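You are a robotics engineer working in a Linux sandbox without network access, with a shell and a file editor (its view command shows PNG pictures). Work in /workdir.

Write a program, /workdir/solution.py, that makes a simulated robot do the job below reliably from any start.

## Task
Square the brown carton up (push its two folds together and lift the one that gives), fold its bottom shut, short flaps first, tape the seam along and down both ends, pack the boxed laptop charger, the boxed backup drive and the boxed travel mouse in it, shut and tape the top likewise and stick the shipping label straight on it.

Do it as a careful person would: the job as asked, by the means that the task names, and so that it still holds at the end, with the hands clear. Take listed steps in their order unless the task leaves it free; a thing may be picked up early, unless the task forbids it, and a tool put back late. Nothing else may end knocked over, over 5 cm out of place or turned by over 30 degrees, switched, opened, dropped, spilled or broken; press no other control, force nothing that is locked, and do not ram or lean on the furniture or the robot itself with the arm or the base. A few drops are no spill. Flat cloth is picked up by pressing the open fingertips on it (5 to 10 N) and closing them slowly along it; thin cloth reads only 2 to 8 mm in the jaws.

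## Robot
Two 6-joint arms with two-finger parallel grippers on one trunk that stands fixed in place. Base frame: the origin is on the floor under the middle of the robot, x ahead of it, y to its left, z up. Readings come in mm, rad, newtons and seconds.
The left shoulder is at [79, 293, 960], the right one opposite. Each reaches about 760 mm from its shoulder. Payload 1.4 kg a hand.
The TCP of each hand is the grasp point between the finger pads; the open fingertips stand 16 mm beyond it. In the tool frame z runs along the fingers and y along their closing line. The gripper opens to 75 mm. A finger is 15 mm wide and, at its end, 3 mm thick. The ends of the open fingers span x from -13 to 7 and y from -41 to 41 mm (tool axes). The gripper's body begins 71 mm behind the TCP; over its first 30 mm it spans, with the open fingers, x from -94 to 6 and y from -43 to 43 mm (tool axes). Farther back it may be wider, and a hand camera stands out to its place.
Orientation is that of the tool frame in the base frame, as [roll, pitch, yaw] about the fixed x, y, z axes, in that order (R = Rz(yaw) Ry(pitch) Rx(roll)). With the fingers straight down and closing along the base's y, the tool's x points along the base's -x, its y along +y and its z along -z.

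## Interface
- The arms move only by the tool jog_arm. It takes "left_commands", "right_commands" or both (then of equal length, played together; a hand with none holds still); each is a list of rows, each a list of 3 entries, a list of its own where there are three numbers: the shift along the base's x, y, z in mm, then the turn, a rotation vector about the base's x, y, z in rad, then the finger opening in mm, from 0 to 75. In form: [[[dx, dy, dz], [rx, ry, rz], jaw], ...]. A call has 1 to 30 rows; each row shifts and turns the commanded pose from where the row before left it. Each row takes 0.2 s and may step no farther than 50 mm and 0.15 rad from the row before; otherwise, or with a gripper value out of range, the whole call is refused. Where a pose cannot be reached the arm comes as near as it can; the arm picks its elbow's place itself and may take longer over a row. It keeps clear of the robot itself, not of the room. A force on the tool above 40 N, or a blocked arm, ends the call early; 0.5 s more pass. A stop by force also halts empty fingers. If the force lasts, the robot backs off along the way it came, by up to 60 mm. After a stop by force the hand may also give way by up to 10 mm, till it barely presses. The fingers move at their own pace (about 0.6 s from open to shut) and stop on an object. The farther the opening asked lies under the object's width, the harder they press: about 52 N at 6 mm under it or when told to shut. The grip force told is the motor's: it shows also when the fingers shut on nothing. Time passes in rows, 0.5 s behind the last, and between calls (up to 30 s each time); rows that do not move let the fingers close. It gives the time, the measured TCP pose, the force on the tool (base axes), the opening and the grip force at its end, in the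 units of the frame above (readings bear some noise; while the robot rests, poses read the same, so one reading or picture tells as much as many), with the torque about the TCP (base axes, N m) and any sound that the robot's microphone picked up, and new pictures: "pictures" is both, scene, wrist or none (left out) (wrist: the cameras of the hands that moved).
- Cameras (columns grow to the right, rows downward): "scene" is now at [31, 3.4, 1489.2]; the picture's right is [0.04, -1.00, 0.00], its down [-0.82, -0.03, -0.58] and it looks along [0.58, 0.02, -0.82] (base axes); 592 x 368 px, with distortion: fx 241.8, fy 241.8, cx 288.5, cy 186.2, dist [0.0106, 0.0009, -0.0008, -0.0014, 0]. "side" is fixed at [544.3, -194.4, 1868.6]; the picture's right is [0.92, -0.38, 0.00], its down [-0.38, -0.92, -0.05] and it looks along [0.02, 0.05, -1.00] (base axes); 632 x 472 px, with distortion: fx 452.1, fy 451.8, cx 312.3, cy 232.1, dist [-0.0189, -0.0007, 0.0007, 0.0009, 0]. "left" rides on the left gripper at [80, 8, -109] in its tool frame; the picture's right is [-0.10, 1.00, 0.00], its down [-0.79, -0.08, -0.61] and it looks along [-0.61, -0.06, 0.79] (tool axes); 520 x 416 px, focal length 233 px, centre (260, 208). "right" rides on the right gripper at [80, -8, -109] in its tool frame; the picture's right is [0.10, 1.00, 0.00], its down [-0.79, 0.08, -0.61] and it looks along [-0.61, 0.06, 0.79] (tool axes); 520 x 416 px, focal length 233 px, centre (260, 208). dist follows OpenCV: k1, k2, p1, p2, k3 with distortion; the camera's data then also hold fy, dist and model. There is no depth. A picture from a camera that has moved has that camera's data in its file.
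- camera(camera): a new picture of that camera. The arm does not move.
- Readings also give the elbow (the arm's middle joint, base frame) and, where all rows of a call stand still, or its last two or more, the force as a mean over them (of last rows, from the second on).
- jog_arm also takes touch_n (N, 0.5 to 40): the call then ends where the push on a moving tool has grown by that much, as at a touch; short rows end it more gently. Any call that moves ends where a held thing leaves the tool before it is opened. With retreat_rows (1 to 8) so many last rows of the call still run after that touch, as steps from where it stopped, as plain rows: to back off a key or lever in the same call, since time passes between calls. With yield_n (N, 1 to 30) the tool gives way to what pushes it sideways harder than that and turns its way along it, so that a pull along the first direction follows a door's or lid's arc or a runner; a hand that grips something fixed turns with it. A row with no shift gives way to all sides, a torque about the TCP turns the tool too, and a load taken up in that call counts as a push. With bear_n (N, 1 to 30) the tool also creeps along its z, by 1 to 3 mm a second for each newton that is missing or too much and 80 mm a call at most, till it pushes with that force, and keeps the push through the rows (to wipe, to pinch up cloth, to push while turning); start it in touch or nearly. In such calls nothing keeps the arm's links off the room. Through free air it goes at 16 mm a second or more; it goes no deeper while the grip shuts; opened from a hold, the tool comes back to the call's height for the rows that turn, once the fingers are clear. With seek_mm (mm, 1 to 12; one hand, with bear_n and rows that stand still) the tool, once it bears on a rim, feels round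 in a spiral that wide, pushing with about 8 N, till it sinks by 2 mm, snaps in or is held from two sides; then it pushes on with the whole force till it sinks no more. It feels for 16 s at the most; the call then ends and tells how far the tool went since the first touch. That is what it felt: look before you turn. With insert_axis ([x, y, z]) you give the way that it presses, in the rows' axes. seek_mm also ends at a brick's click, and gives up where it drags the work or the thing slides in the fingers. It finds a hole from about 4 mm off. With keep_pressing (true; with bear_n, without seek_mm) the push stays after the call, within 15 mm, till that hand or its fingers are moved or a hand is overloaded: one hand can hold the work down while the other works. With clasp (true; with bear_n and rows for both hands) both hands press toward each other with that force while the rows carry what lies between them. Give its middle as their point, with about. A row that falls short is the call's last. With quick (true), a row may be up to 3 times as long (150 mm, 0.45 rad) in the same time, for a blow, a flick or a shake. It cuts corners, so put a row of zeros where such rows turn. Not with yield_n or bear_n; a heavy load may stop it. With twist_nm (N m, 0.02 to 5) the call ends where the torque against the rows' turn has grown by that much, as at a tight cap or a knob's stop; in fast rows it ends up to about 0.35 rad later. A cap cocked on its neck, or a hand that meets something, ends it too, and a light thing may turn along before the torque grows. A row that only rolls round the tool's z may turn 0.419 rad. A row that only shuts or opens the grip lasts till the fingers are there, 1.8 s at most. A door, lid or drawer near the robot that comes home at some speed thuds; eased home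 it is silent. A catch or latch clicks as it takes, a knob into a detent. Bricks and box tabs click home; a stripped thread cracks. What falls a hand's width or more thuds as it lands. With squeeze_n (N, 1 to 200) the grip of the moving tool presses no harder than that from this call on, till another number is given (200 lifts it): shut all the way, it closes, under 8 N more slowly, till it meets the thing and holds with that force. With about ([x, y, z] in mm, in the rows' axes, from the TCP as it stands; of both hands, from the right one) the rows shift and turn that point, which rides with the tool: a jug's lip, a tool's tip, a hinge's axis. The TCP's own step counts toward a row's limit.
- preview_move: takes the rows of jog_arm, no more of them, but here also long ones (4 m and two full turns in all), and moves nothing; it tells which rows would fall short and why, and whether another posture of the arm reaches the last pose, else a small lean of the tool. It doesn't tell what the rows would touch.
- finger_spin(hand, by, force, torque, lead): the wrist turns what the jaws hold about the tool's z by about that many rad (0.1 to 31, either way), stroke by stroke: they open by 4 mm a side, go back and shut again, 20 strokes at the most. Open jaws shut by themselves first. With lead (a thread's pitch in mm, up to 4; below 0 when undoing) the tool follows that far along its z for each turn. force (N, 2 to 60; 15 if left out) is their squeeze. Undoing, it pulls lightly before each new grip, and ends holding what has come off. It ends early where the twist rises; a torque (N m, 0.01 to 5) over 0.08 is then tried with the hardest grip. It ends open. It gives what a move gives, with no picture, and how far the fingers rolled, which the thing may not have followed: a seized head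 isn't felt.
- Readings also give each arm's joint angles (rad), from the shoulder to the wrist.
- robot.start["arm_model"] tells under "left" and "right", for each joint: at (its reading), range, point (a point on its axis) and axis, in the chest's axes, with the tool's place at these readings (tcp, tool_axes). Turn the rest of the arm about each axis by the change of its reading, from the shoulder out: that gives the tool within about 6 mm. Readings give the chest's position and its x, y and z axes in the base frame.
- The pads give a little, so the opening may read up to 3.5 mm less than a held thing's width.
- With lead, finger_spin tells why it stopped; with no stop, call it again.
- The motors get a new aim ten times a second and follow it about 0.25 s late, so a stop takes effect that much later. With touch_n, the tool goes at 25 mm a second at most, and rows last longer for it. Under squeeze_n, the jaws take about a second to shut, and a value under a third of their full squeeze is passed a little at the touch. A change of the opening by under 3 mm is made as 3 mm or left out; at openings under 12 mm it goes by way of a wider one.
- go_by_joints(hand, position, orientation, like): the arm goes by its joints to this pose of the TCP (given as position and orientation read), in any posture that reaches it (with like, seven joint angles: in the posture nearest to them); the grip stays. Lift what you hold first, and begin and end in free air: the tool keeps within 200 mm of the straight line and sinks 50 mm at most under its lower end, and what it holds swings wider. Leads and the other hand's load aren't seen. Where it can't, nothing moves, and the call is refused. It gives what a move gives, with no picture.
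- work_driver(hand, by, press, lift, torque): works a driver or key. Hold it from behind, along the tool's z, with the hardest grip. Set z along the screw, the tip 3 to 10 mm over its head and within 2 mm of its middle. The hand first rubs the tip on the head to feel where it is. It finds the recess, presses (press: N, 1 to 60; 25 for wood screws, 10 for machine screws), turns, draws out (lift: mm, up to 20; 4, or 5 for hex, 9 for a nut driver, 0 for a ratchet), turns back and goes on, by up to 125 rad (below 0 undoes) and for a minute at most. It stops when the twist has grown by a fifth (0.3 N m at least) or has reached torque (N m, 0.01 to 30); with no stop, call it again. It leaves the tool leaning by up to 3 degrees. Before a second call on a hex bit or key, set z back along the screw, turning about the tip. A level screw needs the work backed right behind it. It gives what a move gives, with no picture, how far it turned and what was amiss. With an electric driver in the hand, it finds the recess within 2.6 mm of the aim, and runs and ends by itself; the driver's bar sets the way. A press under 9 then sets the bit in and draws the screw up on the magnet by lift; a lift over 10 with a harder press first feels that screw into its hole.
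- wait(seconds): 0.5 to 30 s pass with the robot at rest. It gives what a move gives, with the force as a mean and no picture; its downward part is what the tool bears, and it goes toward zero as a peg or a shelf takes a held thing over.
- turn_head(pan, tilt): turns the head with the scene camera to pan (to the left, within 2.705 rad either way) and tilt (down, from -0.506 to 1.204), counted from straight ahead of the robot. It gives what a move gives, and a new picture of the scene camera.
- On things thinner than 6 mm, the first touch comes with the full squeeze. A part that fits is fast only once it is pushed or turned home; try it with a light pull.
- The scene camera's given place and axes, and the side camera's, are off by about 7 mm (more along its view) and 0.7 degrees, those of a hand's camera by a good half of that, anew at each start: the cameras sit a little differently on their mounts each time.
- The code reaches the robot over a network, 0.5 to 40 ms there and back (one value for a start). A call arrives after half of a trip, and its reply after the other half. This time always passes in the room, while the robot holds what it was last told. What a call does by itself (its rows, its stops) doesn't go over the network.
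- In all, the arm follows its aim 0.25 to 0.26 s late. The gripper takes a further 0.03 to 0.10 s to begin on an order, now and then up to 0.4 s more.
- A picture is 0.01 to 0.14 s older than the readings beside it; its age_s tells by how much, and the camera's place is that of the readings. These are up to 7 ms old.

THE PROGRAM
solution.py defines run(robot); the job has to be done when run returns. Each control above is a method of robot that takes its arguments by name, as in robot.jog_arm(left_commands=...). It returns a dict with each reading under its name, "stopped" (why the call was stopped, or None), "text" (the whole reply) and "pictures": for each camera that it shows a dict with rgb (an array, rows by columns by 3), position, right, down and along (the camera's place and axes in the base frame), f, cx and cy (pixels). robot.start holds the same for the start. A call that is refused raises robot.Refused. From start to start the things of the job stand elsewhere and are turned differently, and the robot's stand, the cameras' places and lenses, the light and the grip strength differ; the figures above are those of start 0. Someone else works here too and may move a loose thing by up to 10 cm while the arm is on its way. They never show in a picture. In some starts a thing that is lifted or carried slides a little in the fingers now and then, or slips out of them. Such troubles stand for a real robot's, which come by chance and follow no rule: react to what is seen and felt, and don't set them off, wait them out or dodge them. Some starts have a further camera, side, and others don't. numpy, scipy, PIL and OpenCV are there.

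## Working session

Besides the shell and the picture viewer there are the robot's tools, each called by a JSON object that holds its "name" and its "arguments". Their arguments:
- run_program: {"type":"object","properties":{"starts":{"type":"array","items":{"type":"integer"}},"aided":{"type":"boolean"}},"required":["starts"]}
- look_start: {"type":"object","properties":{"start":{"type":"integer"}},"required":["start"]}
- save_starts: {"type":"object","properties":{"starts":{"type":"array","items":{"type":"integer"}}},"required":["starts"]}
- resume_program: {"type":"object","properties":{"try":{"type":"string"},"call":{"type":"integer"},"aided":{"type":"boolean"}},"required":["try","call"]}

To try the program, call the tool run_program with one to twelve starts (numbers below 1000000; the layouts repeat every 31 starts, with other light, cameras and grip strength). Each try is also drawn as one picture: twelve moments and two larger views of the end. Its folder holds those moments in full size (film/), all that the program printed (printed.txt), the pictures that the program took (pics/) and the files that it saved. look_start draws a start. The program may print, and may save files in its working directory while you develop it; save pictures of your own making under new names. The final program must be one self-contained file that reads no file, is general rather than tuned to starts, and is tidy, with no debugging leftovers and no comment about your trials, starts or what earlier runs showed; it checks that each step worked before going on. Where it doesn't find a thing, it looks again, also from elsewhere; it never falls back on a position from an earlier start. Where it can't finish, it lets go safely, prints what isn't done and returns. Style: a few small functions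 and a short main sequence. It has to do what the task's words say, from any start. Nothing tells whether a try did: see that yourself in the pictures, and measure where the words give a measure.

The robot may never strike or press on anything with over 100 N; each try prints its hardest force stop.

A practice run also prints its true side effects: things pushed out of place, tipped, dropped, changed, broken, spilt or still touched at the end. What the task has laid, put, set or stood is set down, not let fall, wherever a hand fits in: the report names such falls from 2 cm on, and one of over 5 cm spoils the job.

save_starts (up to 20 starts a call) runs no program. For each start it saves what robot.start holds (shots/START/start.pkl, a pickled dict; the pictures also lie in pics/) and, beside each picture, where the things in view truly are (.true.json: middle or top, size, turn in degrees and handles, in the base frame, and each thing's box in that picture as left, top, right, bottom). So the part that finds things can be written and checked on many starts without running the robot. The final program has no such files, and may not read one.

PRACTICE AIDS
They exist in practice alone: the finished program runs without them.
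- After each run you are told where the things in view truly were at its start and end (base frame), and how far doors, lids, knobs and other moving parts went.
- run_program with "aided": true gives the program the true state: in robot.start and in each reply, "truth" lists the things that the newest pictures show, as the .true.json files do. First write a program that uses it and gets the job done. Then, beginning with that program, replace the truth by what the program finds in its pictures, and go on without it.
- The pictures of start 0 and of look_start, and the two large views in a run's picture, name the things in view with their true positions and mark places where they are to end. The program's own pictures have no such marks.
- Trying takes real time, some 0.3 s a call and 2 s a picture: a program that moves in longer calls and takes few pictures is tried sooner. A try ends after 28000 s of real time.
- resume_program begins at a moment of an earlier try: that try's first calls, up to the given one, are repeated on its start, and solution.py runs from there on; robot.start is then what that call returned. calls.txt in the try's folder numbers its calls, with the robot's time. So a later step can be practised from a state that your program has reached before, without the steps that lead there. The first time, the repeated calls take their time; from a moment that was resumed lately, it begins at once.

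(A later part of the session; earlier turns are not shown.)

```bash
cd /workdir && cat src/66_tape.py src/68_turn.py src/70_pack.py src/72_label.py src/90_main.py
```

```text
# ---------------------------------------------------------------- taping

END_WALL, TAPE_DOWN = LONG / 2 + BOARD + 12, -47.0
ROLLER_PUSH, WALL_HOLD = 6.0, 27.0


def roller_aim(bot, along, height, tilt, force=ZERO):
    """The gun upright over the seam, its roller's axis so far along the carton and over its top.

    At tilt 0 the gun points straight down; with a negative tilt its handle leads the way.
    """
    pose = bot.belief['carton']
    ahead = level(pose[2])
    x, y = mix(-Z, ahead, tilt), mix(-ahead, -Z, tilt)
    point = on_bench(pose, rim(bot) + BOARD / 2 + height) + along * ahead
    return Aim(point, np.column_stack([x, y, np.cross(x, y)]) @ WORK_GRASP, None, force, WORK_GRASP.T @ (ROLLER - HANDLE))


def gun_tilt(along):
    return np.interp(along, [-100, 0, 100], [18, 0, -57])


def gun_walls(aim):
    """The held gun as obstacles."""
    axes = aim.tool @ WORK_GRASP.T
    parts = [(np.mean(part, 1), np.ptp(part, 1) / 2) for part in GUN_PARTS]
    return [(*faces(slab('red', tcp_of(aim) + axes @ (middle - HANDLE - half * Z), *(axes * half * [1, 1, 2]).T)), False)
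            for middle, half in parts]


class Roller:
    """Steers the gun's roller over the carton; lead makes up for the arm's lag, shift for the carton's place."""

    def __init__(self, bot):
        self.bot, self.shift, self.lead = bot, ZERO, ZERO

    def aim(self, along, height, tilt, force):
        aim = roller_aim(self.bot, along, height, tilt, force)
        return aim._replace(point=aim.point + self.shift + self.lead)

    def to(self, along, height, out=ZERO, push=ROLLER_PUSH, within=20):
        """Bring the roller to a place; out is the normal of the face that it presses on."""
        bot = self.bot
        for _ in range(6):
            self.lead = self.lead - (self.lead @ out) * out
            aim = self.aim(along, height, gun_tilt(along), -push * out)
            bot.move(6, right=aim)
            miss = bot.where('right', aim.at).point - aim.point + self.lead
            m = level(bot.belief['carton'][2]); F = np.array([m, np.cross(m, Z), Z])  # DEV
            bot.note(along, height, 'miss', *[np.round(F @ v).astype(int) for v in (miss, self.lead, self.shift, bot.force('right'))])
            if abs(miss @ out) > 14 or np.linalg.norm(miss) > 30:
                break
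            self.shift = self.shift + 0.7 * (miss @ out) * out
            self.lead = np.clip(self.lead - 0.6 * miss, -25, 25)
            if np.linalg.norm(miss) < within:
                return
        raise Trouble('the roller has left its track')

    def lay(self, places, out, rips, ease_off=True):
        """Roll through places on a face; the tape is heard to rip off its roll as it sticks."""
        self.bot.heard.clear()
        for place, push in [(places[0], 3), *product(places, [ROLLER_PUSH])] + [(places[-1], 3)] * ease_off:
            self.to(*place, out, push)
        self.bot.note('heard', self.bot.heard)
        if self.bot.heard.count('rip') < rips:
            raise Trouble('the tape does not stick')

    def cut(self, out):
        """Tilt the gun on the far end till its blade parts the tape."""
        self.bot.heard.clear()
        for tilt in (-50, -44, -39, -35, -31):
            self.bot.move(6, right=self.aim(END_WALL, TAPE_DOWN, tilt, -ROLLER_PUSH * out))
            if 'snap' in self.bot.heard:
                self.bot.move(10, right=[self.aim(END_WALL + off, TAPE_DOWN, tilt, ZERO) for off, tilt in ((8, tilt), (30, -57))])
                return
        raise Trouble('the tape is not cut')


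def hold_beside_seam(bot):
    """Move the left hand off the seam, to press on the far flap out of the gun's way."""
    heading = bot.belief['carton'][2]
    passes = [roller_aim(bot, along, 13, gun_tilt(along)) for along in (-30, 20, 60, 100)]
    passes += [roller_aim(bot, END_WALL + off, height, tilt) for off, height, tilt in
               ((0, 0, -57), (0, TAPE_DOWN, -57), (0, TAPE_DOWN, -35), (30, TAPE_DOWN, -57))]
    spots = (Aim(on_flap(bot, FAR, 90, 18, along, 2), reaching(heading - off, slope, roll), 0)
             for along in (35, 55, 15) for slope in (40, 30, 50) for off in (220, 210, 230, 200, 190) for roll in (-45, -90, 0))
    spot = choose(bot, 'left', ([spot] * len(passes) for spot in spots),
                  [scene_with(bot, {}, range(4)) + gun_walls(aim) for aim in passes], passes, 14)[0]
    withdraw(bot, 'left')
    bot.move(left=[spot._replace(point=spot.point + 70 * Z), spot._replace(point=spot.point + 10 * Z)])
    bot.move(5, left=spot)
    bear_down(bot, 10)


def bear_down(bot, force):
    bot.move(left=bot.shifted('left', force=-force * Z))


def tape_seam(bot):
    """While the left hand holds the long flaps, tape up the right end, along the seam and down the left end."""
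    along, roller = level(bot.belief['carton'][2]), Roller(bot)
    persist(bot, 'gun', ['right'], fetch_gun)
    bot.move(right=bot.shifted('right', 75 * Z))
    start = roller_aim(bot, -190, 40, 5)
    aside = inverse('right', tcp_of(start), start.tool)[0] - [0.35, 0, 0, 0, 0, 0]
    bot.travel(hold=0, right=aside)
    bot.travel(right=start)
    bot.move(15, right=[roller_aim(bot, -END_WALL - off, TAPE_DOWN, 18) for off in (35, 8)])
    bear_down(bot, WALL_HOLD)
    roller.to(-END_WALL - 6, TAPE_DOWN, within=5)
    roller.lay([(-END_WALL, height) for height in np.linspace(TAPE_DOWN, -13, 5)], -along, 2)
    roller.to(-END_WALL - 1, 8)
    bear_down(bot, 12)
    check_carton(bot)
    roller.shift = ZERO
    roller.to(-END_WALL + 5, 18, within=5)
    roller.to(-97, 18, within=6)
    roller.lead = roller.lead - (roller.lead @ along) * along
    roller.lay([(place, 13) for place in range(-95, -30, 10)], Z, 2)
    hold_beside_seam(bot)
    roller.lay([(place, 13) for place in range(-30, 91, 10)], Z, 4, ease_off=False)
    if all(succeeds(roller.to, 100, 13, Z, push) for push in (ROLLER_PUSH, 3)):
        roller.to(104, 17)
        roller.to(END_WALL - 2, 14, within=4)
    roller.to(END_WALL + 5, -4, within=4)
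    bear_down(bot, WALL_HOLD)
    roller.lay([(END_WALL, height) for height in np.linspace(-10, TAPE_DOWN, 5)], along, 2)
    roller.cut(along)
    withdraw(bot, 'left')
    go(bot, 'left', REST)
    bot.move(right=[roller_aim(bot, *stop) for stop in ((END_WALL + 30, 60, -57), (0, 75, -10), (-150, 70, -5))])
    bot.travel(hold=0, right=aside)
    park = inboard(bot, PARKING, 85)
    bot.travel(right=gun_aim(park, WORK_GRASP, 120))
    lay_gun(bot, WORK_GRASP, park)
    watch_carton(bot, [8, 8, 4, 1, 1, 1, 1, 1])


# ---------------------------------------------------------------- turning the carton over

AXLE_HEIGHT, AXLE_OFF, CLASP = 100.0, 50.0, 12.0


def foremost(tool, direction):
    """The corner of the shut fingertips that leads in a direction."""
    return TIP + np.clip(tool.T @ direction * 5, -1, 1) * [10, 3, 0]


def roll_over(bot, place):
    """Lift the carton between two fingertips on its ends, so that it swings onto its far wall; tells whether it has."""
    pose, solids = bot.belief['carton'], bot.belief.solids('carton')
    along, around = level(pose[2]), obstacles(bot, ['carton'])
    axle, lying = on_bench(pose, AXLE_HEIGHT) + AXLE_OFF * level(pose[2] + 90), SHORT / 2 + BOARD + AXLE_OFF
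    heights = AXLE_HEIGHT + np.array([0, 5, 12, 24, 36, 48, 58, 66, 70, 60, 45, lying - AXLE_HEIGHT])
    middles = [on_bench(axle + share * (on_bench(place) - axle), height) for share, height in zip(np.linspace(0, 1, 12), heights)]
    scenes = [around + [(normals @ spin.T, offsets - normals @ axle + normals @ spin.T @ middle, True)
                        for normals, offsets in map(faces, solids)]
              for middle, angle in zip(middles, (0, 2, 6, 12, 20, 30, 45, 65, 80, 90, 90, 90)) for spin in [turn(along, angle)]]

    def pivots(hand):
        inward = -SIDE[hand] * along
        for tool in sorted((tool for tool in TOOLS if inward @ tool[:, 2] > 0.4), key=lambda tool: -inward @ tool[:, 2]):
            yield [Aim(middle - (LONG / 2 + BOARD + off) * inward, tool, 0, at=foremost(tool, inward))
                   for middle, off in zip(middles + middles[::11], [0] * 12 + [26] * 2)]
    paths = {hand: choose(bot, hand, pivots(hand), scenes + scenes[::11], enough=12)[:12] for hand in HANDS}
    leads = dict.fromkeys(HANDS, ZERO)

    def both(step, off=0, push=0):
        return {hand: aims[step]._replace(point=aims[step].point + leads[hand] + off * SIDE[hand] * along,
                                          force=-push * SIDE[hand] * along) for hand, aims in paths.items()}
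    for hand, aim in both(0, 26).items():
        go(bot, hand, aim)
    for step, off, push in [(0, 16, 0), (0, 8, 0), (0, 0, 0), (0, 0, CLASP / 2)] + [(k, 0, CLASP) for k in range(12)]:
        bot.move(6, **both(step, off, push))
        misses = {hand: bot.where(hand, aims[step].at).point - aims[step].point for hand, aims in paths.items()}
        leads = {hand: leads[hand] - 0.6 * (miss - (miss @ along) * along) for hand, miss in misses.items()}
        bot.note('clasp', step, *[np.round(np.array([along, np.cross(along, Z), Z]) @ v).astype(int) for v in (*misses.values(), *leads.values())])
        if step in (4, 6, 8, 10, 11): bot.show()  # DEV
        if push and (misses['right'] - misses['left']) @ along > 22:
            bot.note('RETRY slipped at', step)
            break
    bot.move(**both(step))
    bot.move(10, **both(step, 26))
    if step > 5:
        bot.belief.set('carton', [*middles[step][:2], pose[2]], [1, 1, 1], lying_shape)
    watch_carton(bot, np.pad([12, 12, 6], (0, len(bot.belief['carton']) - 3)))
    return step > 5


def lying_shape(pose):
    """The carton on its far wall, about the axle that it swung on; its top flaps point along v."""
    origin, u, v = placed(pose)
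    half = (UPSIDE_DOWN + BOARD) / 2
    return [slab('card', origin + (AXLE_HEIGHT - half) * v, (LONG / 2 + BOARD) * u, half * v, (SHORT + 2 * BOARD) * Z)]


def turn_over(bot):
    """Turn the carton onto its taped bottom, in two quarter turns."""
    place = work_place(bot)
    if not any(roll_over(bot, place) for _ in range(3)):
        raise Trouble('the carton slips from the fingertips')
    bot.mark('lying')
    origin, _, v = placed(bot.belief['carton'])
    tip_up(bot, origin + (AXLE_HEIGHT - FLAP) * v + (SHORT + 1.5 * BOARD) * Z, -v, place, UPRIGHT)
    watch_carton(bot, [15, 15, 8, 1, 5, 5, 5, 10])


# ---------------------------------------------------------------- packing

PACKING = {'charger': (1, 0), 'drive': (-1, 0), 'mouse': (-1, ITEMS['drive'][3])}
ROW, ITEM_SQUEEZE, OVER_FLAPS = 28.0, 18, 240.0
Grasp = namedtuple('Grasp', 'axes at')
Grasp.__doc__ = "The tool frame in an item's axes, and the middle of the item's top in the tool frame."


def item_grasps(pitches=(0,), tilts=(0,), twists=(0,), offsets=(0,)):
    """Grasps across an item's width, the straightest first."""
    ways = sorted(product(pitches, tilts, twists, offsets), key=lambda way: np.abs(way) @ [1, 5, 3, 2])
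    return [Grasp(axes, offset * axes[0]) for pitch, tilt, twist, offset in ways for side in (1, -1)
            for axes in [turn(Z, twist) @ turn(X, tilt) @ frame(-Z, side * X) @ turn(Y, pitch)]]


GRASPS = {'right': item_grasps(), 'left': item_grasps(range(-40, 31, 10), (0, 10, -10), (0, 12, -12), (0, 24, -24))}


def item_path(name, pose, grasp, opened=True):
    """Aims from above down to the top of an item that lies at pose."""
    top, tool = on_bench(pose, ITEMS[name][3] + 3), turn(Z, pose[2]) @ grasp.axes
    jaw = min(75, ITEMS[name][2] + 16 + 30 * np.sqrt(1 - grasp.axes[1, 1] ** 2)) if opened else None
    return [Aim(top + up * Z - back * tool[:, 2], tool, jaw, at=grasp.at) for up, back in ((30, 45), (20, 12), (0, 0))]


def item_bulk(name):
    """Points on an item's sides, about the middle of its top."""
    _, length, width, height = ITEMS[name]
    return np.array(list(product(np.linspace(-length, length, 5) / 2, (-width / 2, width / 2), (0, -height))))


def pick_path(bot, hand, name):
    return choose(bot, hand, (item_path(name, bot.belief[name], grasp) for grasp in GRASPS[hand]),
                  [obstacles(bot, [name])], enough=14, needed=5 if hand == 'right' else -3)


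def pick_item(bot, hand, name):
    """Go over an item, look whether it is still there, and lift it; gives the grasp once the fingers have straightened it."""
    go(bot, other_hand(hand), REST)
    hover = pick_path(bot, hand, name)[0]
    grasp = Grasp(turn(Z, -bot.belief[name][2]) @ hover.tool, hover.at)
    go(bot, hand, hover)
    confirm(bot, name, hand)
    aims = item_path(name, bot.belief[name], grasp, False)
    bot.move(10, hold=0, **{hand: aims[1]})
    bot.arrive(hand, aims[2])
    if not -5 < bot.grip(hand, 0, ITEM_SQUEEZE) - ITEMS[name][2] < 8:
        raise Trouble(f'the {name} is not in the fingers')
    bot.belief.drop(name)
    bot.loads[hand] = Load(1.5, grasp.at, item_bulk(name) @ grasp.axes + grasp.at)
    bot.move(15, **{hand: aims[1::-1]})
    return Grasp(frame(-Z, X) @ rot(np.arcsin(grasp.axes[2, 0]) * Y), grasp.at * [1, 0, 1])


def put_item(bot, hand, name, aims):
    """Carry an item along some aims, let it go at the last, and come back the same way."""
    go(bot, hand, aims[0])
    bot.move(15, hold=0, **{hand: aims[:-2]})
    lead = bot.arrive(hand, aims[-2])
    bot.move(6, hold=2, **{hand: aims[-1]._replace(point=aims[-1].point + lead)})
    bot.show('put ' + name)
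    if bot.gap(hand) < ITEMS[name][2] - 5:
        raise Trouble(f'the {name} has slipped from the fingers')
    bot.grip(hand, ITEMS[name][2] + 5)
    bot.loads[hand] = Load()
    bot.move(18, **{hand: aims[-2::-1]})


def hand_over(bot, name):
    """Set an item down with the left hand where the right one can take it."""
    grasp, walls = pick_item(bot, 'left', name), obstacles(bot)

    def room(spot):
        outline = on_bench(spot, ITEMS[name][3]) + item_bulk(name) @ turn(Z, spot[2]).T
        yield min((outline @ bot.edge[0] - bot.edge[1]).min(), clearance(outline, walls))
        for hand, grasps in (('left', [grasp]), ('right', GRASPS['right'])):
            yield max(min(ease(hand, aim, 75, walls) for aim in item_path(name, spot, g)[::2]) for g in grasps)
    spots = sorted(product(range(300, 501, 20), range(-40, 161, 20), range(0, 360, 15)),
                   key=lambda spot: np.linalg.norm(np.subtract(spot, (340, 60, 140))))
    spot, least = best_of(spots, room, 18)
    bot.note('spot', spot, least)
    put_item(bot, 'left', name, item_path(name, spot, grasp, False))
    bot.belief.set(name, spot, [5, 5, 4], SOUGHT[name][0])


def stow_path(bot, name):
    """Aims from over the flaps down to an item's place in the carton; the hand's body stays near the middle."""
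    (origin, u, v), (row, under) = placed(bot.belief['carton']), PACKING[name]
    heights = [*np.linspace(OVER_FLAPS, 85 + under / 2, 7), 2 * BOARD + under + ITEMS[name][3] + 11]
    return [Aim(origin - 4 * u + np.interp(height, [105, 180], [row * ROW, 0]) * v + height * Z,
                turn(u, np.interp(height, [105, OVER_FLAPS], [row * 15, -16])) @ frame(-Z, u), at=ZERO)
            for height in heights]


def pack(bot, name):
    if not succeeds(pick_path, bot, 'right', name):
        hand_over(bot, name)
    pick_item(bot, 'right', name)
    go(bot, 'right', stow_path(bot, name)[0])
    glance(bot, ['scene', 'right'], 'carton', [4, 4, 2, 1, 3, 3, 3, 3])
    put_item(bot, 'right', name, stow_path(bot, name))


def pack_all(bot):
    for name in PACKING:
        persist(bot, name, HANDS, pack, name)
    watch_carton(bot, [8, 8, 4, 1, 4, 4, 4, 4])


# ---------------------------------------------------------------- the label

LABEL_LONG, LABEL_WIDE, FEEDER_TOP, OFF_SEAM = 114.0, 76.0, 75.0, 18.0


def label_aim(point, heading, slope, grasp, jaw=None, along=2.0):
    """The hand on the end of a label that points along a heading and down; a place along the label is at point."""
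    return Aim(point, reaching(heading, slope) @ grasp, jaw, at=along * grasp[2])


def peel_path(bot, grasp):
    origin, _, v = placed(bot.belief['feeder'])
    end, heading = origin - LABEL_LONG / 2 * v + FEEDER_TOP * Z, heading_of(v)
    return [label_aim(end + out * v + up * Z, heading, 20, grasp, jaw) for out, up, jaw in
            ((-56, 20, 30), (0, 0, 30), (-20, 6, 0), (-80, 46, 0), (-90, 110, 0))]


def on_top(bot, along, across, up=0.0):
    """A point over the shut carton, measured from the middle of the label's place."""
    origin, u, v = placed(bot.belief['carton'])
    return origin + along * u + (OFF_SEAM + across) * v + (UPRIGHT + BOARD / 2 + up) * Z


def lay_path(bot, grasp):
    """Aims that touch the label's free end down, and then draw the open fingers off it."""
    heading = bot.belief['carton'][2] - 180
    return [label_aim(on_top(bot, back - LABEL_LONG / 2, 0, up), heading, slope, grasp, jaw, LABEL_LONG + 2)
            for back, up, slope, jaw in ((0, 50, 25, 0), (0, 8, 25, 0), (0, 0, 15, 0), (40, 8, 15, 12), (70, 50, 25, 12))]


def label_grasp(bot):
    grasps = [turn(Z, roll) @ turn(Y, lean) for lean in (0, 12, -12, 24, -24, 36, -36) for roll in (90, -90)]
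    walls = obstacles(bot, touched=['feeder', 'carton'])
    aims = choose(bot, 'left', (peel_path(bot, grasp) + lay_path(bot, grasp) for grasp in grasps), [walls], enough=12)
    return reaching(bot.belief['feeder'][2] + 90, 20).T @ aims[0].tool


def take_label(bot):
    """Pinch the end of the label that overhangs the feeder, and draw it off; gives the grasp."""
    go(bot, 'right', REST)
    look_at(bot, 'left', on_bench(bot.belief['feeder'], FEEDER_TOP))
    confirm(bot, 'feeder', 'left')
    grasp = label_grasp(bot)
    go(bot, 'left', peel_path(bot, grasp)[0])
    glance(bot, ['scene', 'left'], 'feeder', [3, 3, 2])
    aims = peel_path(bot, grasp)
    lead = bot.arrive('left', aims[1])
    bot.show('at label', 'left')
    bot.grip('left', 0)
    bot.move(5, left=aims[2]._replace(point=aims[2].point + lead))
    bot.move(8, left=aims[3:])
    outline = list(product((-LABEL_WIDE / 2, LABEL_WIDE / 2), (-10, 10), np.linspace(0, LABEL_LONG, 4)))
    bot.loads['left'] = Load(bulk=np.array(outline)[:, [1, 0, 2]] @ grasp)
    bot.show('label')
    return grasp


def dab(bot, aim):
    bot.move(15, hold=0, right=[aim._replace(point=aim.point + up * Z) for up in (10, 3)])
    bot.move(right=aim._replace(force=-12 * Z))
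    bot.move(hold=0, right=aim._replace(point=aim.point + 10 * Z))


def stick_label(bot, grasp):
    """Lay the label along the seam, pin its free end, let go, and press it on all over."""
    go(bot, 'left', lay_path(bot, grasp)[0])
    glance(bot, CAMERAS, 'carton', [4, 4, 2, 0.3, 1, 1, 1, 1])
    aims, along = lay_path(bot, grasp), level(bot.belief['carton'][2])
    pin = choose(bot, 'right', ([Aim(on_top(bot, -38, 0, up), tool, 0) for up in (45, 12, 0)] for tool in TOOLS
                                if tool[2, 2] < -0.7 and -0.2 < along @ tool[:, 2] < 0.3),
                 [obstacles(bot, touched=['carton'])], aims[2:3], 20)
    bot.move(10, left=aims[1])
    bot.arrive('left', aims[2], 8)
    bot.loads['left'] = Load()
    go(bot, 'right', pin[0])
    bot.move(8, right=pin[1:])
    bot.move(right=bot.shifted('right', force=-8 * Z))
    bot.show('pinned', 'left')
    bot.grip('left', 12)
    bot.move(8, left=aims[3:])
    bot.show('laid', 'left')
    go(bot, 'left', REST)
    bot.move(right=pin[0])
    spots = [(place, across) for place in (-19, 0, 19) for across in (0, 14, 28, -14, -28)]
    aims = choose(bot, 'right', ([Aim(on_top(bot, *spot), tool, 54) for spot in spots]
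                                 for tool in straddling(along, (80, 70, 60))), [obstacles(bot, ['carton'])])
    go(bot, 'right', aims[0]._replace(point=aims[0].point + 45 * Z))
    for aim in aims:
        dab(bot, aim)
    withdraw(bot, 'right')
    go(bot, 'right', REST)


def label_carton(bot):
    stick_label(bot, persist(bot, 'feeder', ['left'], take_label))


# ---------------------------------------------------------------- the job

STEPS = [('find the things', survey),
         ('square the carton up', square_up),
         ('stand it bottom up', stand_tube),
         ('fold the short bottom flaps', shut_short_flaps),
         ('fold the long bottom flaps', shut_long_flaps),
         ('tape the bottom', tape_seam),
         ('turn the carton over', turn_over),
         ('pack it', pack_all),
         ('fold the short top flaps', shut_short_flaps),
         ('fold the long top flaps', shut_long_flaps),
         ('tape the top', tape_seam),
         ('stick the label on', label_carton),
         ('put the tape gun back', lambda bot: persist(bot, 'gun', ['right'], return_gun))]


def run(robot):
    bot = Bot(robot)
    for done, (_, step) in enumerate(STEPS):
        try:
            step(bot)
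        except Trouble as trouble:
            for hand in HANDS:
                succeeds(let_go, bot, hand)
            print(f'Stopped: {trouble}. Not done:', ', '.join(words for words, _ in STEPS[done:]))
            return
```

```bash
cd /workdir && cat tools/kit.py | head -150; cat tools/sol tools/sm tools/seg; ls tools; cat /tmp/t.py 2>/dev/null | head -40
```

```text
"dev harness: logging, truth, checkpoints"
import sys,os,glob,pickle,time,traceback
sys.path[:0]=['/workdir/build']
import job
from job import *
np.set_printoptions(precision=1,suppress=True,linewidth=200)
def log(*a):
    with open('log.txt','a') as f: print(*a,file=f)
I=lambda v:np.round(v).astype(int)
class Proxy:
    def __init__(s,robot): s.r=robot;s.start=robot.start;s.Refused=robot.Refused;s.said=set();s.calls=0;s.truth={};s.seen=set();s.note(robot.start)
    def note(s,r):
        if r.get('truth'): s.seen={t['name'] for t in r['truth']}
        for t in r.get('truth') or []: s.truth[t['name']]=t
    def __getattr__(s,n):
        def f(**k):
            r=getattr(s.r,n)(**k);s.calls+=1;s.note(r)
            for l in r.get('text','').split('\n'):
                if any(w in l.lower() for w in('sound','heard','microphone')) and l.strip()!='heard: rip': log('   ~',l[:150])
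                elif n=='jog_arm' and not re.match(r'(time|left_|right_|chest|head pan|heard|$)',l) and l[:40] not in s.said: s.said.add(l[:40]);log('   ?',l[:500])
            return r
        return f
class Dev(Bot):
    heard=[];rested=None
    def play(s,stages,hold,**k):
        steps=stages[0]
        try: Bot.play(s,stages,hold,**k)
        except Trouble as e: log('  TROUBLE',str(e)[:100],[l[:400] for l in s.reply['text'].split('\n') if 'reach' in l],[I(s.where(h).point) for h in steps]);raise
        fr=[f for f in traceback.extract_stack() if f.name not in('play','move','travel','grip')][-1]
        for h in steps if fr.name not in('to','roll_over') else ():
            a=s.aims[h];w=s.where(h,a.at);q,m=inverse(h,tcp_of(a),a.tool)
            log('%s:%d'%(fr.name[:9],fr.lineno),'%.0f'%s.reply['time'],h[0],I(w.point),'e',I(w.point-a.point),I(np.degrees(rotvec(w.tool@a.tool.T))),'F',I(s.force(h)),'g%.0f'%s.gap(h),'!!%d'%m if m<3 else '')
    def miss(s):
        T=s.robot.truth;w=[T.get('brown carton '+n) for n in('left wall','right wall')]
        if None in w or not w[0]['name'] in s.robot.seen or not w[1]['name'] in s.robot.seen: return ''
        a,c=[np.array(x['centre']) for x in w];p=s.belief['carton'];e=p[:2]-(a+c)[:2]/2
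        return 'ERR along %.1f across %.1f yaw %.1f'%(e@level(p[2])[:2],e@level(p[2]-90)[:2],wrap(p[2]-heading_of(a-c),180))
    def errs(s): return errs(s.belief,{k:v for k,v in s.robot.truth.items()})
    def snap(s,c):
        v=Bot.snap(s,c);return v
    def mark(s,name):
        s.reply=s.robot.wait(seconds=0.5);d={k:v for k,v in s.__dict__.items() if k not in('robot','reply','rested')}
        pickle.dump((d,s.robot.calls,s.robot.truth,[s.reply[h+'_position'] for h in HANDS]),open('mark_%.1f.pkl'%s.reply['time'],'wb'));log('MARK',name,'call',s.robot.calls,'t',s.reply['time'])
    def show(s,tag='',cam='side'):
        r=s.robot.camera(camera=cam if cam in s.robot.start['pictures'] or s.has_side else 'scene');T=s.robot.truth;t=T.get('brown carton')
        if t: log('   >',tag,I(t['centre']),'yaw',t['yaw'],'tilt',t.get('tilt'),'old'*('brown carton' not in s.robot.seen),' '.join('%s=%s'%(''.join(w[0] for w in n.split()[2:]),t['now']) for n,t in sorted(T.items()) if 'now' in t and n in s.robot.seen and 'back wall' not in n and 'right wall' not in n and abs(t['now'])>1.5),[n for n in s.robot.seen if 'tape' in n and n!='red tape gun'] or '')
def begin(robot):
    p=Proxy(robot);st=robot.start
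    if st['time']>0:
        found=[]
        for f in sorted(glob.glob('/workdir/runs/*/mark_*.pkl'))[::-1]:
            dt=abs(float(f.split('mark_')[1][:-4])-st['time'])
            if dt<.35:
                d,n,T,pos=pickle.load(open(f,'rb'));found.append((dt+max(np.abs(np.array(x)-st[h+'_position']).max() for h,x in zip(HANDS,pos)),len(found),f,d,n,T))
        if found and min(found)[0]<3:
            e,_,f,d,n,T=min(found)
            if e>.4:log('state mismatch',e,f)
            b=Dev.__new__(Dev);b.__dict__.update(d);b.loads={h:Load(*l) for h,l in b.loads.items()};b.__dict__.setdefault('homes',{});b.__dict__.setdefault('adrift',set());b.robot=p;b.reply=st;p.calls=n;p.truth={**T,**p.truth};return b
        raise SystemExit('NO STATE %s %s %s'%(st['time'],st['left_position'],st['right_position']))
    b=Dev(p);b.has_side='side' in st['pictures'];return b
def describe(tool):
    heading, slope = heading_of(tool[:, 2]), np.degrees(np.arcsin(-tool[2, 2]))
    return round(heading), round(slope), round(heading_of((reaching(heading, slope).T @ tool)[:, 0]))
job.describe=describe;BOT=[];_refine=job.refine
def logged_refine(belief,views,reaches,names=None,rough=False):
    r=_refine(belief,views,reaches,names,rough)
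    if BOT and not rough:
        f=sys._getframe(1);n=f.f_locals.get('name','carton');who=f.f_code.co_name;who=f.f_back.f_code.co_name if who=='refit' else who
        if who=='survey': log('   # fits',{k:round(float(v),2) for k,v in r.items()})
        else: log('   # fit',who,n,'%.2f'%r[n],belief[n],BOT[0].miss() if n=='carton' and len(belief[n])==8 else '')
    return r
job.refine=logged_refine
def note(s,*a): log('   #',*a)
Dev.note=note
def truths(T):
    o={}
    for n,k in(('charger','boxed laptop charger'),('drive','boxed backup drive'),('mouse','boxed travel mouse'),('feeder','shipping label'),('carton','brown carton')):
        if k in T:o[n]=np.r_[T[k]['centre'][:2],T[k]['yaw']]
    if 'red tape gun' in T:t=T['red tape gun'];o['gun']=np.r_[(t['centre']+38.5*level(t['yaw'])+9.5*level(t['yaw']+90))[:2],t['yaw']]
    return o
def errs(belief,T):
    s=''
    for n,t in truths(T).items():
        if n in belief.slots:
            e=belief[n][:3]-t;e[2]=wrap(e[2],360 if n in('gun','feeder') else 180);s+=' %s %s'%(n[:2],e)
    return s
def pin(b):
    "shift the belief's gauge onto the truth (dev only)"
    T=truths(b.robot.truth);d=np.mean([T[n][:2]-b.belief[n][:2] for n in ITEMS],0);B=b.belief
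    for n in B.slots:B.mean[B.slots[n][6:8] if n in HANDS else B.slots[n][:2]]+=d
    log('pinned',d,errs(B,b.robot.truth))

def guard(f):
    def run(robot):
        b=begin(robot);BOT[:]=[b]
        try: f(b)
        except Exception as e:
            fr=traceback.extract_tb(e.__traceback__);log('FAILED',repr(e)[:150],[(x.name,x.lineno) for x in fr[2:8]]);b.show()
    return run
class DryRobot:
    "kinematic stand-in: goes exactly where it is told"
    Refused=RuntimeError
    def __init__(s,b): s.b=b;s.truth={};s.seen=set();s.calls=0;s.t=0;s.start=dict(pictures={})
    def reply(s,**k):
        r=dict(time=s.t,stopped=None,text='')
        for h in HANDS:
            p,R=s.b.sent[h];r.update({h+'_position':p,h+'_orientation':Rotation.from_matrix(R).as_euler('xyz'),h+'_joint angles':np.insert(inverse(h,p,R)[0],2,0),h+'_finger_gap':max(s.b.jaws[h],s.gap),h+'_contact_force':ZERO})
        return r
    gap=2.5
    def jog_arm(s,**k): s.t+=.5+.2*len(k.get('left_commands',k.get('right_commands')));return s.reply()
    wait=reply
def dry(run,name=-1):
    "state of a checkpoint with a kinematic robot; pictures are skipped"
    f=sorted(glob.glob('/workdir/runs/%s*/mark_*.pkl'%run),key=lambda f:float(f.split('mark_')[1][:-4]))[name];d,n,T,pos=pickle.load(open(f,'rb'))
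    b=Dev.__new__(Dev);b.__dict__.update(d);b.loads={h:Load(*l) for h,l in b.loads.items()};b.adrift=set();b.robot=DryRobot(b);b.robot.truth=T;b.reply=b.robot.reply();b.show=b.mark=lambda *a:None;b.snap=lambda c:None;b.miss=lambda:''
    BOT[:]=[];job.refine=lambda bel,v,r,names=None,rough=False:dict.fromkeys(bel.shapes,.6)
    os.chdir('/tmp');open('log.txt','w');return b
def why(hand,aim,jaw,walls,other=None):
    c,room=job.balls(hand,aim,jaw);R=job.RADII;o=[(2*room,'room%s'%I(np.degrees(inverse(hand,tcp_of(aim),aim.tool)[0])))]
    nm=lambda i:str(I(job.HAND_BALLS[i,:3])) if i<len(job.HAND_BALLS) else 'arm%d'%(i-len(job.HAND_BALLS))
    for k,(n,off,t) in enumerate(walls+job.FURNITURE):
        g=(c@n.T-off).max(1)-R;g=(g+2)/job.FROM_TIP if t else g;o.append((g.min(),'%s~w%d%s'%(nm(g.argmin()),k-len(walls),'t'*int(t))))
    if other is not None:
        G=cdist(c,other[0])-job.BERTHS-job.BERTHS[:,None];i,j=np.unravel_index(G.argmin(),G.shape);o.append((G.min(),nm(i)+'~other'+nm(j)))
    return min(o)
def explain(limit=8):
    "make choose print what binds"
    old=job.choose
    def choose(bot,hand,plans,scenes,beside=(None,),enough=25,needed=0):
        p=old(bot,hand,plans,scenes,beside,enough,-99);mate=other_hand(hand);jaw=bot.jaws[hand];r=[]
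        for k,(a,w,o) in enumerate(zip(p,cycle(scenes),cycle(beside))):
            jaw=jaw if a.jaw is None else a.jaw;e=why(hand,a,jaw,w,o and job.balls(mate,o,bot.jaws[mate] if o.jaw is None else o.jaw))
            if e[0]<limit:r.append('%d:%.0f %s'%(k,*e))
        print('  ',traceback.extract_stack()[-2].name,hand,describe(p[-1].tool),r);return p
    job.choose=choose

def steps(b,first=0,last=99):
    for k,(w,f) in list(enumerate(STEPS))[first:last+1]:
        f(b)
        if k==0 and b.robot.truth: pin(b)
        b.show('done %d'%k);b.mark('%d %s'%(k,w))
#!/bin/bash
# tools/sol < body  -> solution.py
cd /workdir; { echo "import sys; sys.path.insert(0,'/workdir/tools')"; echo "from kit import *"; echo "@guard"; echo "def run(b):"; sed 's/^/    /'; } > solution.py; python3 tools/build.py; python3 -m py_compile solution.py build/job.py
#!/bin/bash
# summary of a batch: tools/sm 107 [regex]
for d in /workdir/runs/$1_*; do echo "== $(basename $d) $(grep MARK $d/log.txt | tail -1 | cut -c6-)"; grep -E "${2:-FAILED|RETRY|TROUBLE}" $d/log.txt | sed -E 's/ +/ /g; s/\[ /[/g; s/\.0([], ])/\1/g' | cut -c1-${3:-230}; done
#!/bin/bash
# tools/seg run from to [width]: log between two MARK regexes
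sed -E 's/ +/ /g; s/\[ /[/g; s/\.0([], ])/\1/g' /workdir/runs/$1/log.txt | awk -v a="$2" -v b="$3" '$0~a{p=1} p{print} p&&$0~b{exit}' | grep -v "^ ?" | cut -c1-${4:-150}
__pycache__
ba0.py
ba1.py
ba2.py
ba3.py
ba4.py
ba5.py
bl.py
build.py
cam.py
col.py
crop.py
d1.py
d2.py
d3.py
design.py
dev.py
ed.py
edge.py
exp_sq.py
exp_sq2.py
exp_tip.py
f1.py
f2.py
final.py
fitcaps.py
fitcaps2.py
g1.py
g10.py
g11.py
g12.py
g13.py
g2.py
g3.py
g4.py
g5.py
g6.py
g7.py
g8.py
g9.py
geo.py
h1.py
h2.py
kfit.py
kin.py
kit.py
last.py
lay.py
layouts.pkl
layouts.py
lg
mont.py
mv.py
off.py
parts.py
plan_view.py
q1.py
rp.py
s1.py
s2.py
s3.py
s4.py
s5.py
s6.py
s7.py
seg
sm
sol
steps.py
tv.py
import sys; sys.path.insert(0,'/workdir/tools')
from kit import *
import json
from PIL import Image
f=sorted(glob.glob('/workdir/runs/121_start100/mark_*.pkl'),key=lambda f:float(f.split('mark_')[1][:-4]))[-1];d,n,T,pos=pickle.load(open(f,'rb'))
B=d['belief'];print(np.degrees(B['right'][:6]),B['right'][6:12],np.degrees(B['right'][12:]))
print(np.degrees(np.sqrt(np.diag(B.cov))[B.slots['right'][:6]]))
out=[];views=[]
for p,c in (('544_scene','scene'),('545_right','right')):
    j=json.load(open('/workdir/runs/121_start100/pics/%s.json'%p));j['rgb']=np.array(Image.open('/workdir/runs/121_start100/pics/%s.png'%p).convert('RGB'))
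    if c=='scene': v=View(c,j)
    else:
        eye,axes=camera_pose(j);m=d['mounts'][c];tool=axes@m[1].T;q=inverse(c,eye-tool@m[0],tool)[0];print(np.degrees(q),eye-tool@m[0]);v=View(c,j,q,m)
    v.place(B);v.classify(d['bench_colours'][c]);views.append(v)
    print(v.eye,v.project(item_shape('drive',[363,41,60.6])[0].corners[4:]).round().tolist())
    out.append(top_view([v],['green'],[740,763.5])[30:80,155:205])
print(search(views,*SOUGHT['drive'],np.array([363,41,60.6])),search(views[1:],*SOUGHT['drive']))
Image.fromarray((cv2.resize(np.hstack(out),None,fx=6,fy=6,interpolation=0)*255).astype(np.uint8)).save('/tmp/o.png')
v=views[1];im=j['rgb'].copy();B.set('drive',[363,41,60.6],[1,1,1],SOUGHT['drive'][0]);B.drop('charger')
for name in B.shapes:
    for s in B.solids(name):
        for i,k in outline_edges(s,v.eye):
            P=np.linspace(s.corners[i],s.corners[k],20);P=P[(P-v.eye)@v.axes[:,2]>30]
            if len(P)>1: cv2.polylines(im,[v.project(P).round().astype(np.int32)],False,(255,255,0))
Image.fromarray(cv2.resize(im,None,fx=1.6,fy=1.6)).save('/tmp/o.png')
```

```bash
cd /workdir && tools/seg 131_start8 "MARK 3" "FAILED" 230 | head -70
```

```text
MARK 3 fold the short bottom flaps call 236 t 414.0
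 # ease left 3 (-51, 10, 7)
go:910 418 l [425 -45 1050] e [0 0 -6] [0 2 1] F [2 -1 1] g0 
go:911 420 l [415 -34 976] e [0 -1 0] [0 1 0] F [0 0 0] g30 
 # fit glance carton 0.35 [463.9 -212.3 129.8 1.7 86.4 92.2 -0. 0.2] ERR along 25.9 across 2 yaw -1.2
pinch_fla:1480 425 l [460 -102 970] e [-2 -2 5] [0 -1 -1] F [-1 1 1] g30 
pinch_fla:1481 426 l [461 -102 971] e [-1 -2 6] [0 -1 0] F [-1 1 0] g0 
FAILED Trouble('the flap is not in the fingers') [('steps', 139), ('shut_long_flaps', 1674), ('crease_far_flap', 1629), ('pinch_flap', 1482)]
```

```bash
cd /workdir && for s in 8 14 100; do echo == $s; tools/seg 131_start$s "MARK 1" "MARK 3" 200 | grep -vE "^(go|tip_up)" | head -42; done; ls runs/131_start8/pics | head -80
```

```text
== 8
MARK 1 square the carton up call 143 t 271.8
 # ease right 14 (-22, 34, -100)
 # ease left 25 (-59, 55, 0)
 # ease right 25 (43, 55, 0)
 # fit watch_carton carton 0.60 [468.8 -172.1 131.5 -18.4 -0.5 1.1 0.2 -5.5] ERR along -2.6 across -1.9 yaw 0.1
 > done 2 [398 -200 861] yaw -48 tilt 90 bbf=-5.4 lw=71.3 
MARK 2 stand it bottom up call 165 t 318.4
 # ease left 14 (-49, 50, 0)
 # fit glance carton 0.44 [469. -172.5 131.2 -18.9 -4.8 0.2 -0.1 -5.6] ERR along -3 across -1.9 yaw -0.2
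pinch_fla:1480 328 l [346 -142 972] e [-3 3 0] [0 1 1] F [-1 2 -1] g30 
pinch_fla:1481 330 l [346 -143 972] e [-3 2 0] [0 0 0] F [-1 0 1] g2 
pinch_fla:1483 330 l [346 -143 972] e [-3 2 0] [0 0 0] F [-1 0 7] g2 
draw_to:1570 334 l [353 -100 972] e [1 -4 0] [-1 0 1] F [1 -2 2] g2 
crease_ri:1581 336 l [345 -99 970] e [2 -1 -1] [0 -1 0] F [0 0 1] g2 
 # fit glance carton 0.19 [464.3 -176.5 99.4 -10.4 8.8 2. -10.7 -1.9] ERR along -13 across 8.2 yaw -4.1
 # ease right 20 (64, 60, 45)
 # fit glance carton 0.19 [459.4 -171.6 99.5 -10.4 7.2 -1.5 -11.8 -4.2] ERR along -6.9 across 4.3 yaw -4.1
press_fla:1547 345 r [429 -273 963] e [0 0 -2] [0 0 0] F [2 -2 0] g0 
follow:692 347 r [427 -250 958] e [1 -1 -3] [0 -1 1] F [2 -4 0] g0 
follow:692 348 r [436 -236 948] e [12 -6 2] [-1 -3 1] F [2 -5 2] g0 
follow:692 349 r [439 -223 927] e [18 -7 3] [-1 -5 1] F [4 -6 8] g0 
follow:692 350 r [444 -221 911] e [22 -7 6] [-1 -5 0] F [5 -6 12] g0 
 > right [366 -170 859] yaw -77 tilt 86 bbf=-5.4 fbf=-3.6 ftf=12.6 lw=135 rbf=7.2 rtf=-6.9 
crease_ri:1587 352 r [438 -263 976] e [5 -1 1] [-1 -1 -1] F [-1 0 -1] g0 
draw_to:1570 360 l [337 -176 973] e [-2 -1 1] [0 0 -1] F [-1 1 0] g2 
withdraw:1497 362 l [337 -176 974] e [-2 0 2] [0 0 -1] F [0 0 0] g31 
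withdraw:1498 363 l [323 -163 1001] e [1 -3 -3] [0 0 -1] F [0 0 0] g31 
 > free [396 -230 861] yaw -45 tilt 90 bbf=-5.4 
 # ease right 14 (-44, 65, 5)
 # fit glance carton 0.60 [456.2 -183.6 135.3 -2.8 -2.6 43.3 -1.1 -4.7] ERR along -4.1 across -1 yaw -0.1
pinch_fla:1480 375 r [458 -297 966] e [0 0 1] [-1 0 -1] F [0 0 -1] g30 
pinch_fla:1481 377 r [459 -296 965] e [0 0 0] [-1 0 0] F [-2 0 1] g2 
pinch_fla:1483 378 r [458 -296 965] e [0 0 0] [-1 0 0] F [0 0 8] g2 
shut_shor:1601 379 r [455 -300 965] e [0 0 1] [-1 0 0] F [0 1 13] g2 
 # ease left 20 (-48, 50, -90)
 # fit glance carton 0.40 [457.7 -182.4 135.1 -4.1 -1.4 45.6 -7.2 -5.3] ERR along -4 across -2.2 yaw 0.3
press_fla:1547 388 l [342 -130 965] e [0 0 0] [0 0 0] F [-1 2 0] g0 
follow:692 389 l [365 -150 962] e [3 0 1] [0 -1 1] F [-3 3 0] g0 
follow:692 391 l [375 -158 942] e [1 6 -4] [2 0 1] F [-1 4 0] g0 
follow:692 392 l [381 -157 911] e [-4 14 -12] [4 1 1] F [-2 3 0] g0 
follow:692 393 l [381 -159 895] e [-6 10 -10] [3 1 0] F [0 1 1] g0 
 > left [396 -231 861] yaw -44 tilt 89 bbf=-5.4 fbf=-5.4 lw=36.2 
== 14
MARK 1 square the carton up call 179 t 329.1
 # ease right 14 (-22, 34, -100)
 # ease left 25 (-59, 55, 0)
 # ease right 25 (43, 55, 0)
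 # fit watch_carton carton 0.57 [463.1 -175.1 130.7 -17.3 0.8 0. 0.5 -5.3] ERR along -6.9 across -5.2 yaw -0.1
 > done 2 [393 -198 861] yaw -49 tilt 90 bbf=-4.8 lw=72.4 
MARK 2 stand it bottom up call 201 t 375.5
 # ease left 14 (-50, 50, -1)
 # fit glance carton 0.43 [463.5 -175.2 130.5 -16.7 -4.4 0.3 0.2 -5.1] ERR along -7.3 across -4.9 yaw -0.3
pinch_fla:1480 385 l [344 -146 971] e [-1 3 -1] [0 0 0] F [0 1 0] g30 
pinch_fla:1481 386 l [344 -146 971] e [-1 3 -1] [0 0 0] F [0 1 1] g3 
pinch_fla:1483 387 l [344 -148 971] e [-1 1 -1] [0 0 0] F [0 0 6] g3 
draw_to:1570 391 l [353 -99 971] e [2 -3 -1] [0 0 1] F [2 -2 1] g3 
crease_ri:1581 392 l [343 -97 970] e [0 1 -1] [0 0 0] F [-1 0 0] g3 
 # fit glance carton 0.16 [460.7 -177.8 103.8 -11.6 7.2 0.4 -17.3 1.7] ERR along -16.8 across 6.4 yaw 0.5
 # ease right 20 (64, 60, 30)
 # fit glance carton 0.17 [456.9 -169.8 107.1 -14.3 5.5 -5.8 -17.6 5. ] ERR along -8.4 across 4.1 yaw 3.8
press_fla:1547 402 r [439 -273 964] e [-2 -3 -1] [0 0 0] F [2 -2 1] g0 
follow:692 403 r [431 -245 962] e [-3 1 1] [1 0 0] F [2 -3 0] g0 
follow:692 405 r [437 -229 951] e [6 -1 4] [0 -2 1] F [1 -3 3] g0 
follow:692 406 r [439 -220 929] e [10 -4 6] [0 -3 1] F [2 -4 7] g0 
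follow:692 407 r [444 -221 913] e [15 -8 8] [-1 -4 1] F [4 -5 8] g0 
 > right [368 -165 860] yaw -77 tilt 85 bbf=-4.8 fbf=-3 ftf=5.6 ltf=1.6 lw=135 rbf=6.4 rtf=-2.1 
crease_ri:1587 409 r [446 -264 977] e [4 -3 2] [0 -1 0] F [-1 0 -1] g0 
draw_to:1570 417 l [345 -163 973] e [-1 0 1] [0 0 -1] F [-2 2 -1] g3 
withdraw:1497 418 l [346 -162 973] e [0 1 1] [0 0 -1] F [0 1 0] g30 
withdraw:1498 420 l [333 -150 1002] e [2 -5 -2] [0 0 -1] F [0 -2 1] g30 
 > free [395 -220 861] yaw -53 tilt 90 bbf=-4.8 
 # ease right 14 (-44, 65, 5)
 # fit glance carton 0.53 [460.1 -186.5 127.5 -2.7 -1.4 41. -1.7 -4.2] ERR along -7.4 across -4.3 yaw 0.1
pinch_fla:1480 432 r [444 -300 969] e [-4 -1 4] [0 0 0] F [-1 0 1] g30 
pinch_fla:1481 434 r [445 -301 969] e [-3 -2 4] [0 0 0] F [-1 0 1] g3 
pinch_fla:1483 434 r [445 -299 969] e [-2 0 4] [0 0 0] F [1 1 7] g3 
shut_shor:1601 436 r [442 -302 969] e [-1 0 4] [0 0 0] F [-1 1 14] g3 
 # ease left 20 (-48, 40, -90)
 # fit glance carton 0.46 [462.2 -186.4 127.3 -3.3 -1.7 51.5 -8.6 -4.7] ERR along -8.3 across -5.4 yaw 0.2
press_fla:1547 445 l [354 -121 965] e [-1 0 0] [0 0 0] F [0 2 0] g0 
follow:692 446 l [372 -139 960] e [0 3 -1] [0 0 0] F [-2 3 0] g0 
follow:692 447 l [385 -153 940] e [1 6 -7] [2 0 1] F [-1 4 1] g0 
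follow:692 449 l [389 -153 904] e [-4 14 -20] [4 2 1] F [0 4 1] g0 
follow:692 450 l [391 -148 884] e [-5 17 -21] [5 2 1] F [0 1 2] g0 
 > left [393 -222 862] yaw -52 tilt 88 bbf=-4.8 fbf=-4.8 lw=42.2 
== 100
MARK 1 square the carton up call 152 t 285.4
 # ease right 14 (-19, 34, -100)
 # ease left 25 (-59, 55, 0)
 # ease right 25 (43, 55, 0)
 # fit watch_carton carton 0.53 [467.1 -175.4 132.3 -17.6 0.6 -0.1 1.1 -5. ] ERR along -1.5 across -2.6 yaw -0.2
 > done 2 [399 -205 861] yaw -47 tilt 90 bbf=-4 lw=71.9 
MARK 2 stand it bottom up call 174 t 332.1
 # ease left 14 (-49, 50, -2)
 # fit glance carton 0.39 [468. -175.1 132.3 -17.9 -2. -0.6 -0.3 -4.6] ERR along -2 across -1.8 yaw -0.2
pinch_fla:1480 342 l [346 -147 974] e [-2 4 2] [0 0 0] F [-2 2 0] g30 
pinch_fla:1481 343 l [347 -147 974] e [-2 3 2] [0 0 0] F [-1 1 1] g2 
pinch_fla:1483 344 l [347 -148 974] e [-2 2 2] [0 0 0] F [-3 2 2] g2 
draw_to:1570 348 l [353 -98 974] e [2 -2 2] [-1 0 1] F [1 -3 2] g2 
crease_ri:1581 349 l [345 -95 970] e [3 3 -1] [0 -1 1] F [-1 1 2] g2 
 # fit glance carton 0.17 [455. -167.2 103.6 -12.7 3.5 -4.3 -10.8 2.3] ERR along -4 across -3.5 yaw -0.7
 # ease right 19 (74, 60, 45)
 # fit glance carton 0.17 [450.9 -165.2 103.3 -14.6 2.1 -7.1 -9.2 -0.2] ERR along -1.2 across -6.6 yaw -0.8
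press_fla:1547 359 r [426 -271 963] e [-3 -3 -2] [0 0 0] F [1 -2 -1] g0 
follow:692 361 r [420 -245 959] e [-3 -6 -2] [-1 0 0] F [3 -6 3] g0 
follow:692 362 r [421 -225 948] e [-1 -8 1] [-2 -1 1] F [1 -5 3] g0 
follow:692 363 r [420 -209 926] e [-4 -7 2] [-1 0 1] F [1 -4 4] g0 
follow:692 364 r [423 -206 908] e [-7 -3 3] [-1 1 0] F [-1 0 4] g0 
 > right [381 -165 860] yaw -75 tilt 84 bbf=-4 fbf=-3.5 ftf=4.5 lw=90.8 rbf=89.9 
crease_ri:1587 367 r [442 -253 977] e [-1 -2 2] [-1 0 -1] F [0 0 1] g0 
draw_to:1570 374 l [350 -173 974] e [-3 0 2] [0 0 -1] F [-1 2 0] g2 
withdraw:1497 375 l [350 -172 973] e [-3 1 1] [0 0 -1] F [-1 2 -1] g30 
withdraw:1498 377 l [337 -158 1002] e [-1 -2 -2] [0 0 -1] F [1 -2 0] g30 
 > free [406 -231 861] yaw -48 tilt 90 bbf=-4.5 rbf=44.4 
 # ease right 14 (-44, 65, 5)
 # fit glance carton 0.56 [468.1 -189.4 131.6 -6.1 0.4 39.8 -0.4 -3.5] ERR along -1.2 across -2.3 yaw 0.1
pinch_fla:1480 389 r [458 -299 967] e [-3 0 2] [0 0 -1] F [0 0 0] g30 
pinch_fla:1481 390 r [458 -299 967] e [-3 0 2] [0 0 0] F [0 0 3] g2 
pinch_fla:1483 391 r [459 -298 967] e [-2 1 2] [0 0 0] F [-2 1 6] g2 
shut_shor:1601 392 r [455 -302 966] e [-2 1 1] [0 0 -1] F [-1 0 14] g3 
 # ease left 20 (-48, 40, -90)
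 # fit glance carton 0.48 [470.6 -191.2 131. -6.8 -0.3 45. -7.1 -4.6] ERR along -2.8 across -2.4 yaw -0.2
press_fla:1547 401 l [357 -128 966] e [-1 2 1] [0 0 0] F [-1 1 -1] g0 
follow:692 402 l [375 -146 962] e [0 3 0] [0 0 1] F [-4 5 1] g0 
follow:692 404 l [386 -162 947] e [-2 4 0] [1 0 0] F [-4 5 4] g0 
follow:692 405 l [399 -172 931] e [-1 -1 7] [-1 0 0] F [-3 4 7] g0 
follow:692 406 l [400 -165 916] e [1 -4 11] [-2 -1 0] F [0 0 5] g0 
 > left [410 -233 861] yaw -49 tilt 90 bbf=-7.1 fbf=-7.4 lbf=77.8 lw=86.7 rbf=44.2 
000_left.json
000_left.png
000_right.json
000_right.png
000_scene.json
000_scene.png
000_side.json
000_side.png
004_scene.json
004_scene.png
008_left.json
008_left.png
012_left.json
012_left.png
016_left.json
016_left.png
020_left.json
020_left.png
023_left.json
023_left.png
027_left.json
027_left.png
031_left.json
031_left.png
035_left.json
035_left.png
039_left.json
039_left.png
045_right.json
045_right.png
049_right.json
049_right.png
053_right.json
053_right.png
057_right.json
057_right.png
061_right.json
061_right.png
065_right.json
065_right.png
069_right.json
069_right.png
073_right.json
073_right.png
077_right.json
077_right.png
079_side.json
079_side.png
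084_scene.json
084_scene.png
085_right.json
085_right.png
102_scene.json
102_scene.png
103_right.json
103_right.png
108_right.json
108_right.png
112_scene.json
112_scene.png
116_scene.json
116_scene.png
117_left.json
117_left.png
147_right.json
147_right.png
150_side.json
150_side.png
152_side.json
152_side.png
158_side.json
158_side.png
161_side.json
161_side.png
166_scene.json
166_scene.png
170_left.json
170_left.png
171_right.json
171_right.png
```

```bash
cd /workdir && ls runs/131_start8/pics/*.png | awk -F/ '{print $4}' | awk -F_ '$1>=170 && $1<=225' | tr '\n' ' '; cat tools/mont.py; grep -n "" runs/131_start8/calls.txt | sed -n 166,200p | cut -c1-120
```

```text
170_left.png 171_right.png 172_side.png 190_scene.png 194_left.png 195_right.png 196_side.png 202_scene.png 203_left.png 204_right.png 211_scene.png 212_left.png 213_right.png 216_scene.png 217_left.png 218_right.png 224_side.png import sys,cv2,numpy as np
def mont(ims,cols,out,scale=1,labels=None):
    ims=[cv2.resize(i,None,fx=scale,fy=scale,interpolation=cv2.INTER_CUBIC if scale>1 else cv2.INTER_AREA) for i in ims]
    h=max(i.shape[0] for i in ims);w=max(i.shape[1] for i in ims)
    rows=(len(ims)+cols-1)//cols
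    M=np.zeros((rows*h,cols*w,3),np.uint8)
    for k,i in enumerate(ims):
        M[k//cols*h:k//cols*h+i.shape[0],k%cols*w:k%cols*w+i.shape[1]]=i
        if labels: cv2.putText(M,str(labels[k]),(k%cols*w+3,k//cols*h+14),0,0.5,(0,255,255),1,cv2.LINE_AA)
    cv2.imwrite(out,M)
if __name__=='__main__':
    out=sys.argv[1];cols=int(sys.argv[2]);sc=float(sys.argv[3])
    fs=sys.argv[4:]
    mont([cv2.imread(f) for f in fs],cols,out,sc,[f.replace('/pics','').replace('.png','')[-22:] for f in fs])
166:166 321.4 s jog_arm
167:167 323.8 s jog_arm
168:168 325.2 s wait
169:169 325.2 s camera
170:170 325.3 s camera
171:171 325.4 s camera
172:172 328.0 s jog_arm
173:173 329.6 s jog_arm
174:174 330.5 s jog_arm
175:175 333.9 s jog_arm
176:176 335.8 s jog_arm
177:177 337.1 s wait
178:178 337.2 s camera
179:179 337.2 s camera
180:180 337.3 s camera
181:181 341.2 s jog_arm
182:182 342.6 s wait
183:183 342.6 s camera
184:184 342.7 s camera
185:185 342.7 s camera
186:186 345.2 s jog_arm
187:187 346.6 s jog_arm
188:188 347.9 s jog_arm
189:189 349.3 s jog_arm
190:190 350.4 s jog_arm
191:191 350.5 s camera
192:192 352.4 s jog_arm
193:193 356.4 s jog_arm
194:194 360.4 s jog_arm
195:195 361.9 s jog_arm
196:196 363.4 s jog_arm
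197:197 367.6 s jog_arm
198:198 367.7 s camera
199:199 371.0 s jog_arm
200:200 372.4 s wait
```

```bash
cd /workdir && P=runs/131_start8/pics; python3 tools/mont.py /tmp/m.png 3 1 $P/211_scene.png $P/212_left.png $P/213_right.png $P/216_scene.png $P/218_right.png $P/224_side.png
```

```text
(no output)
```

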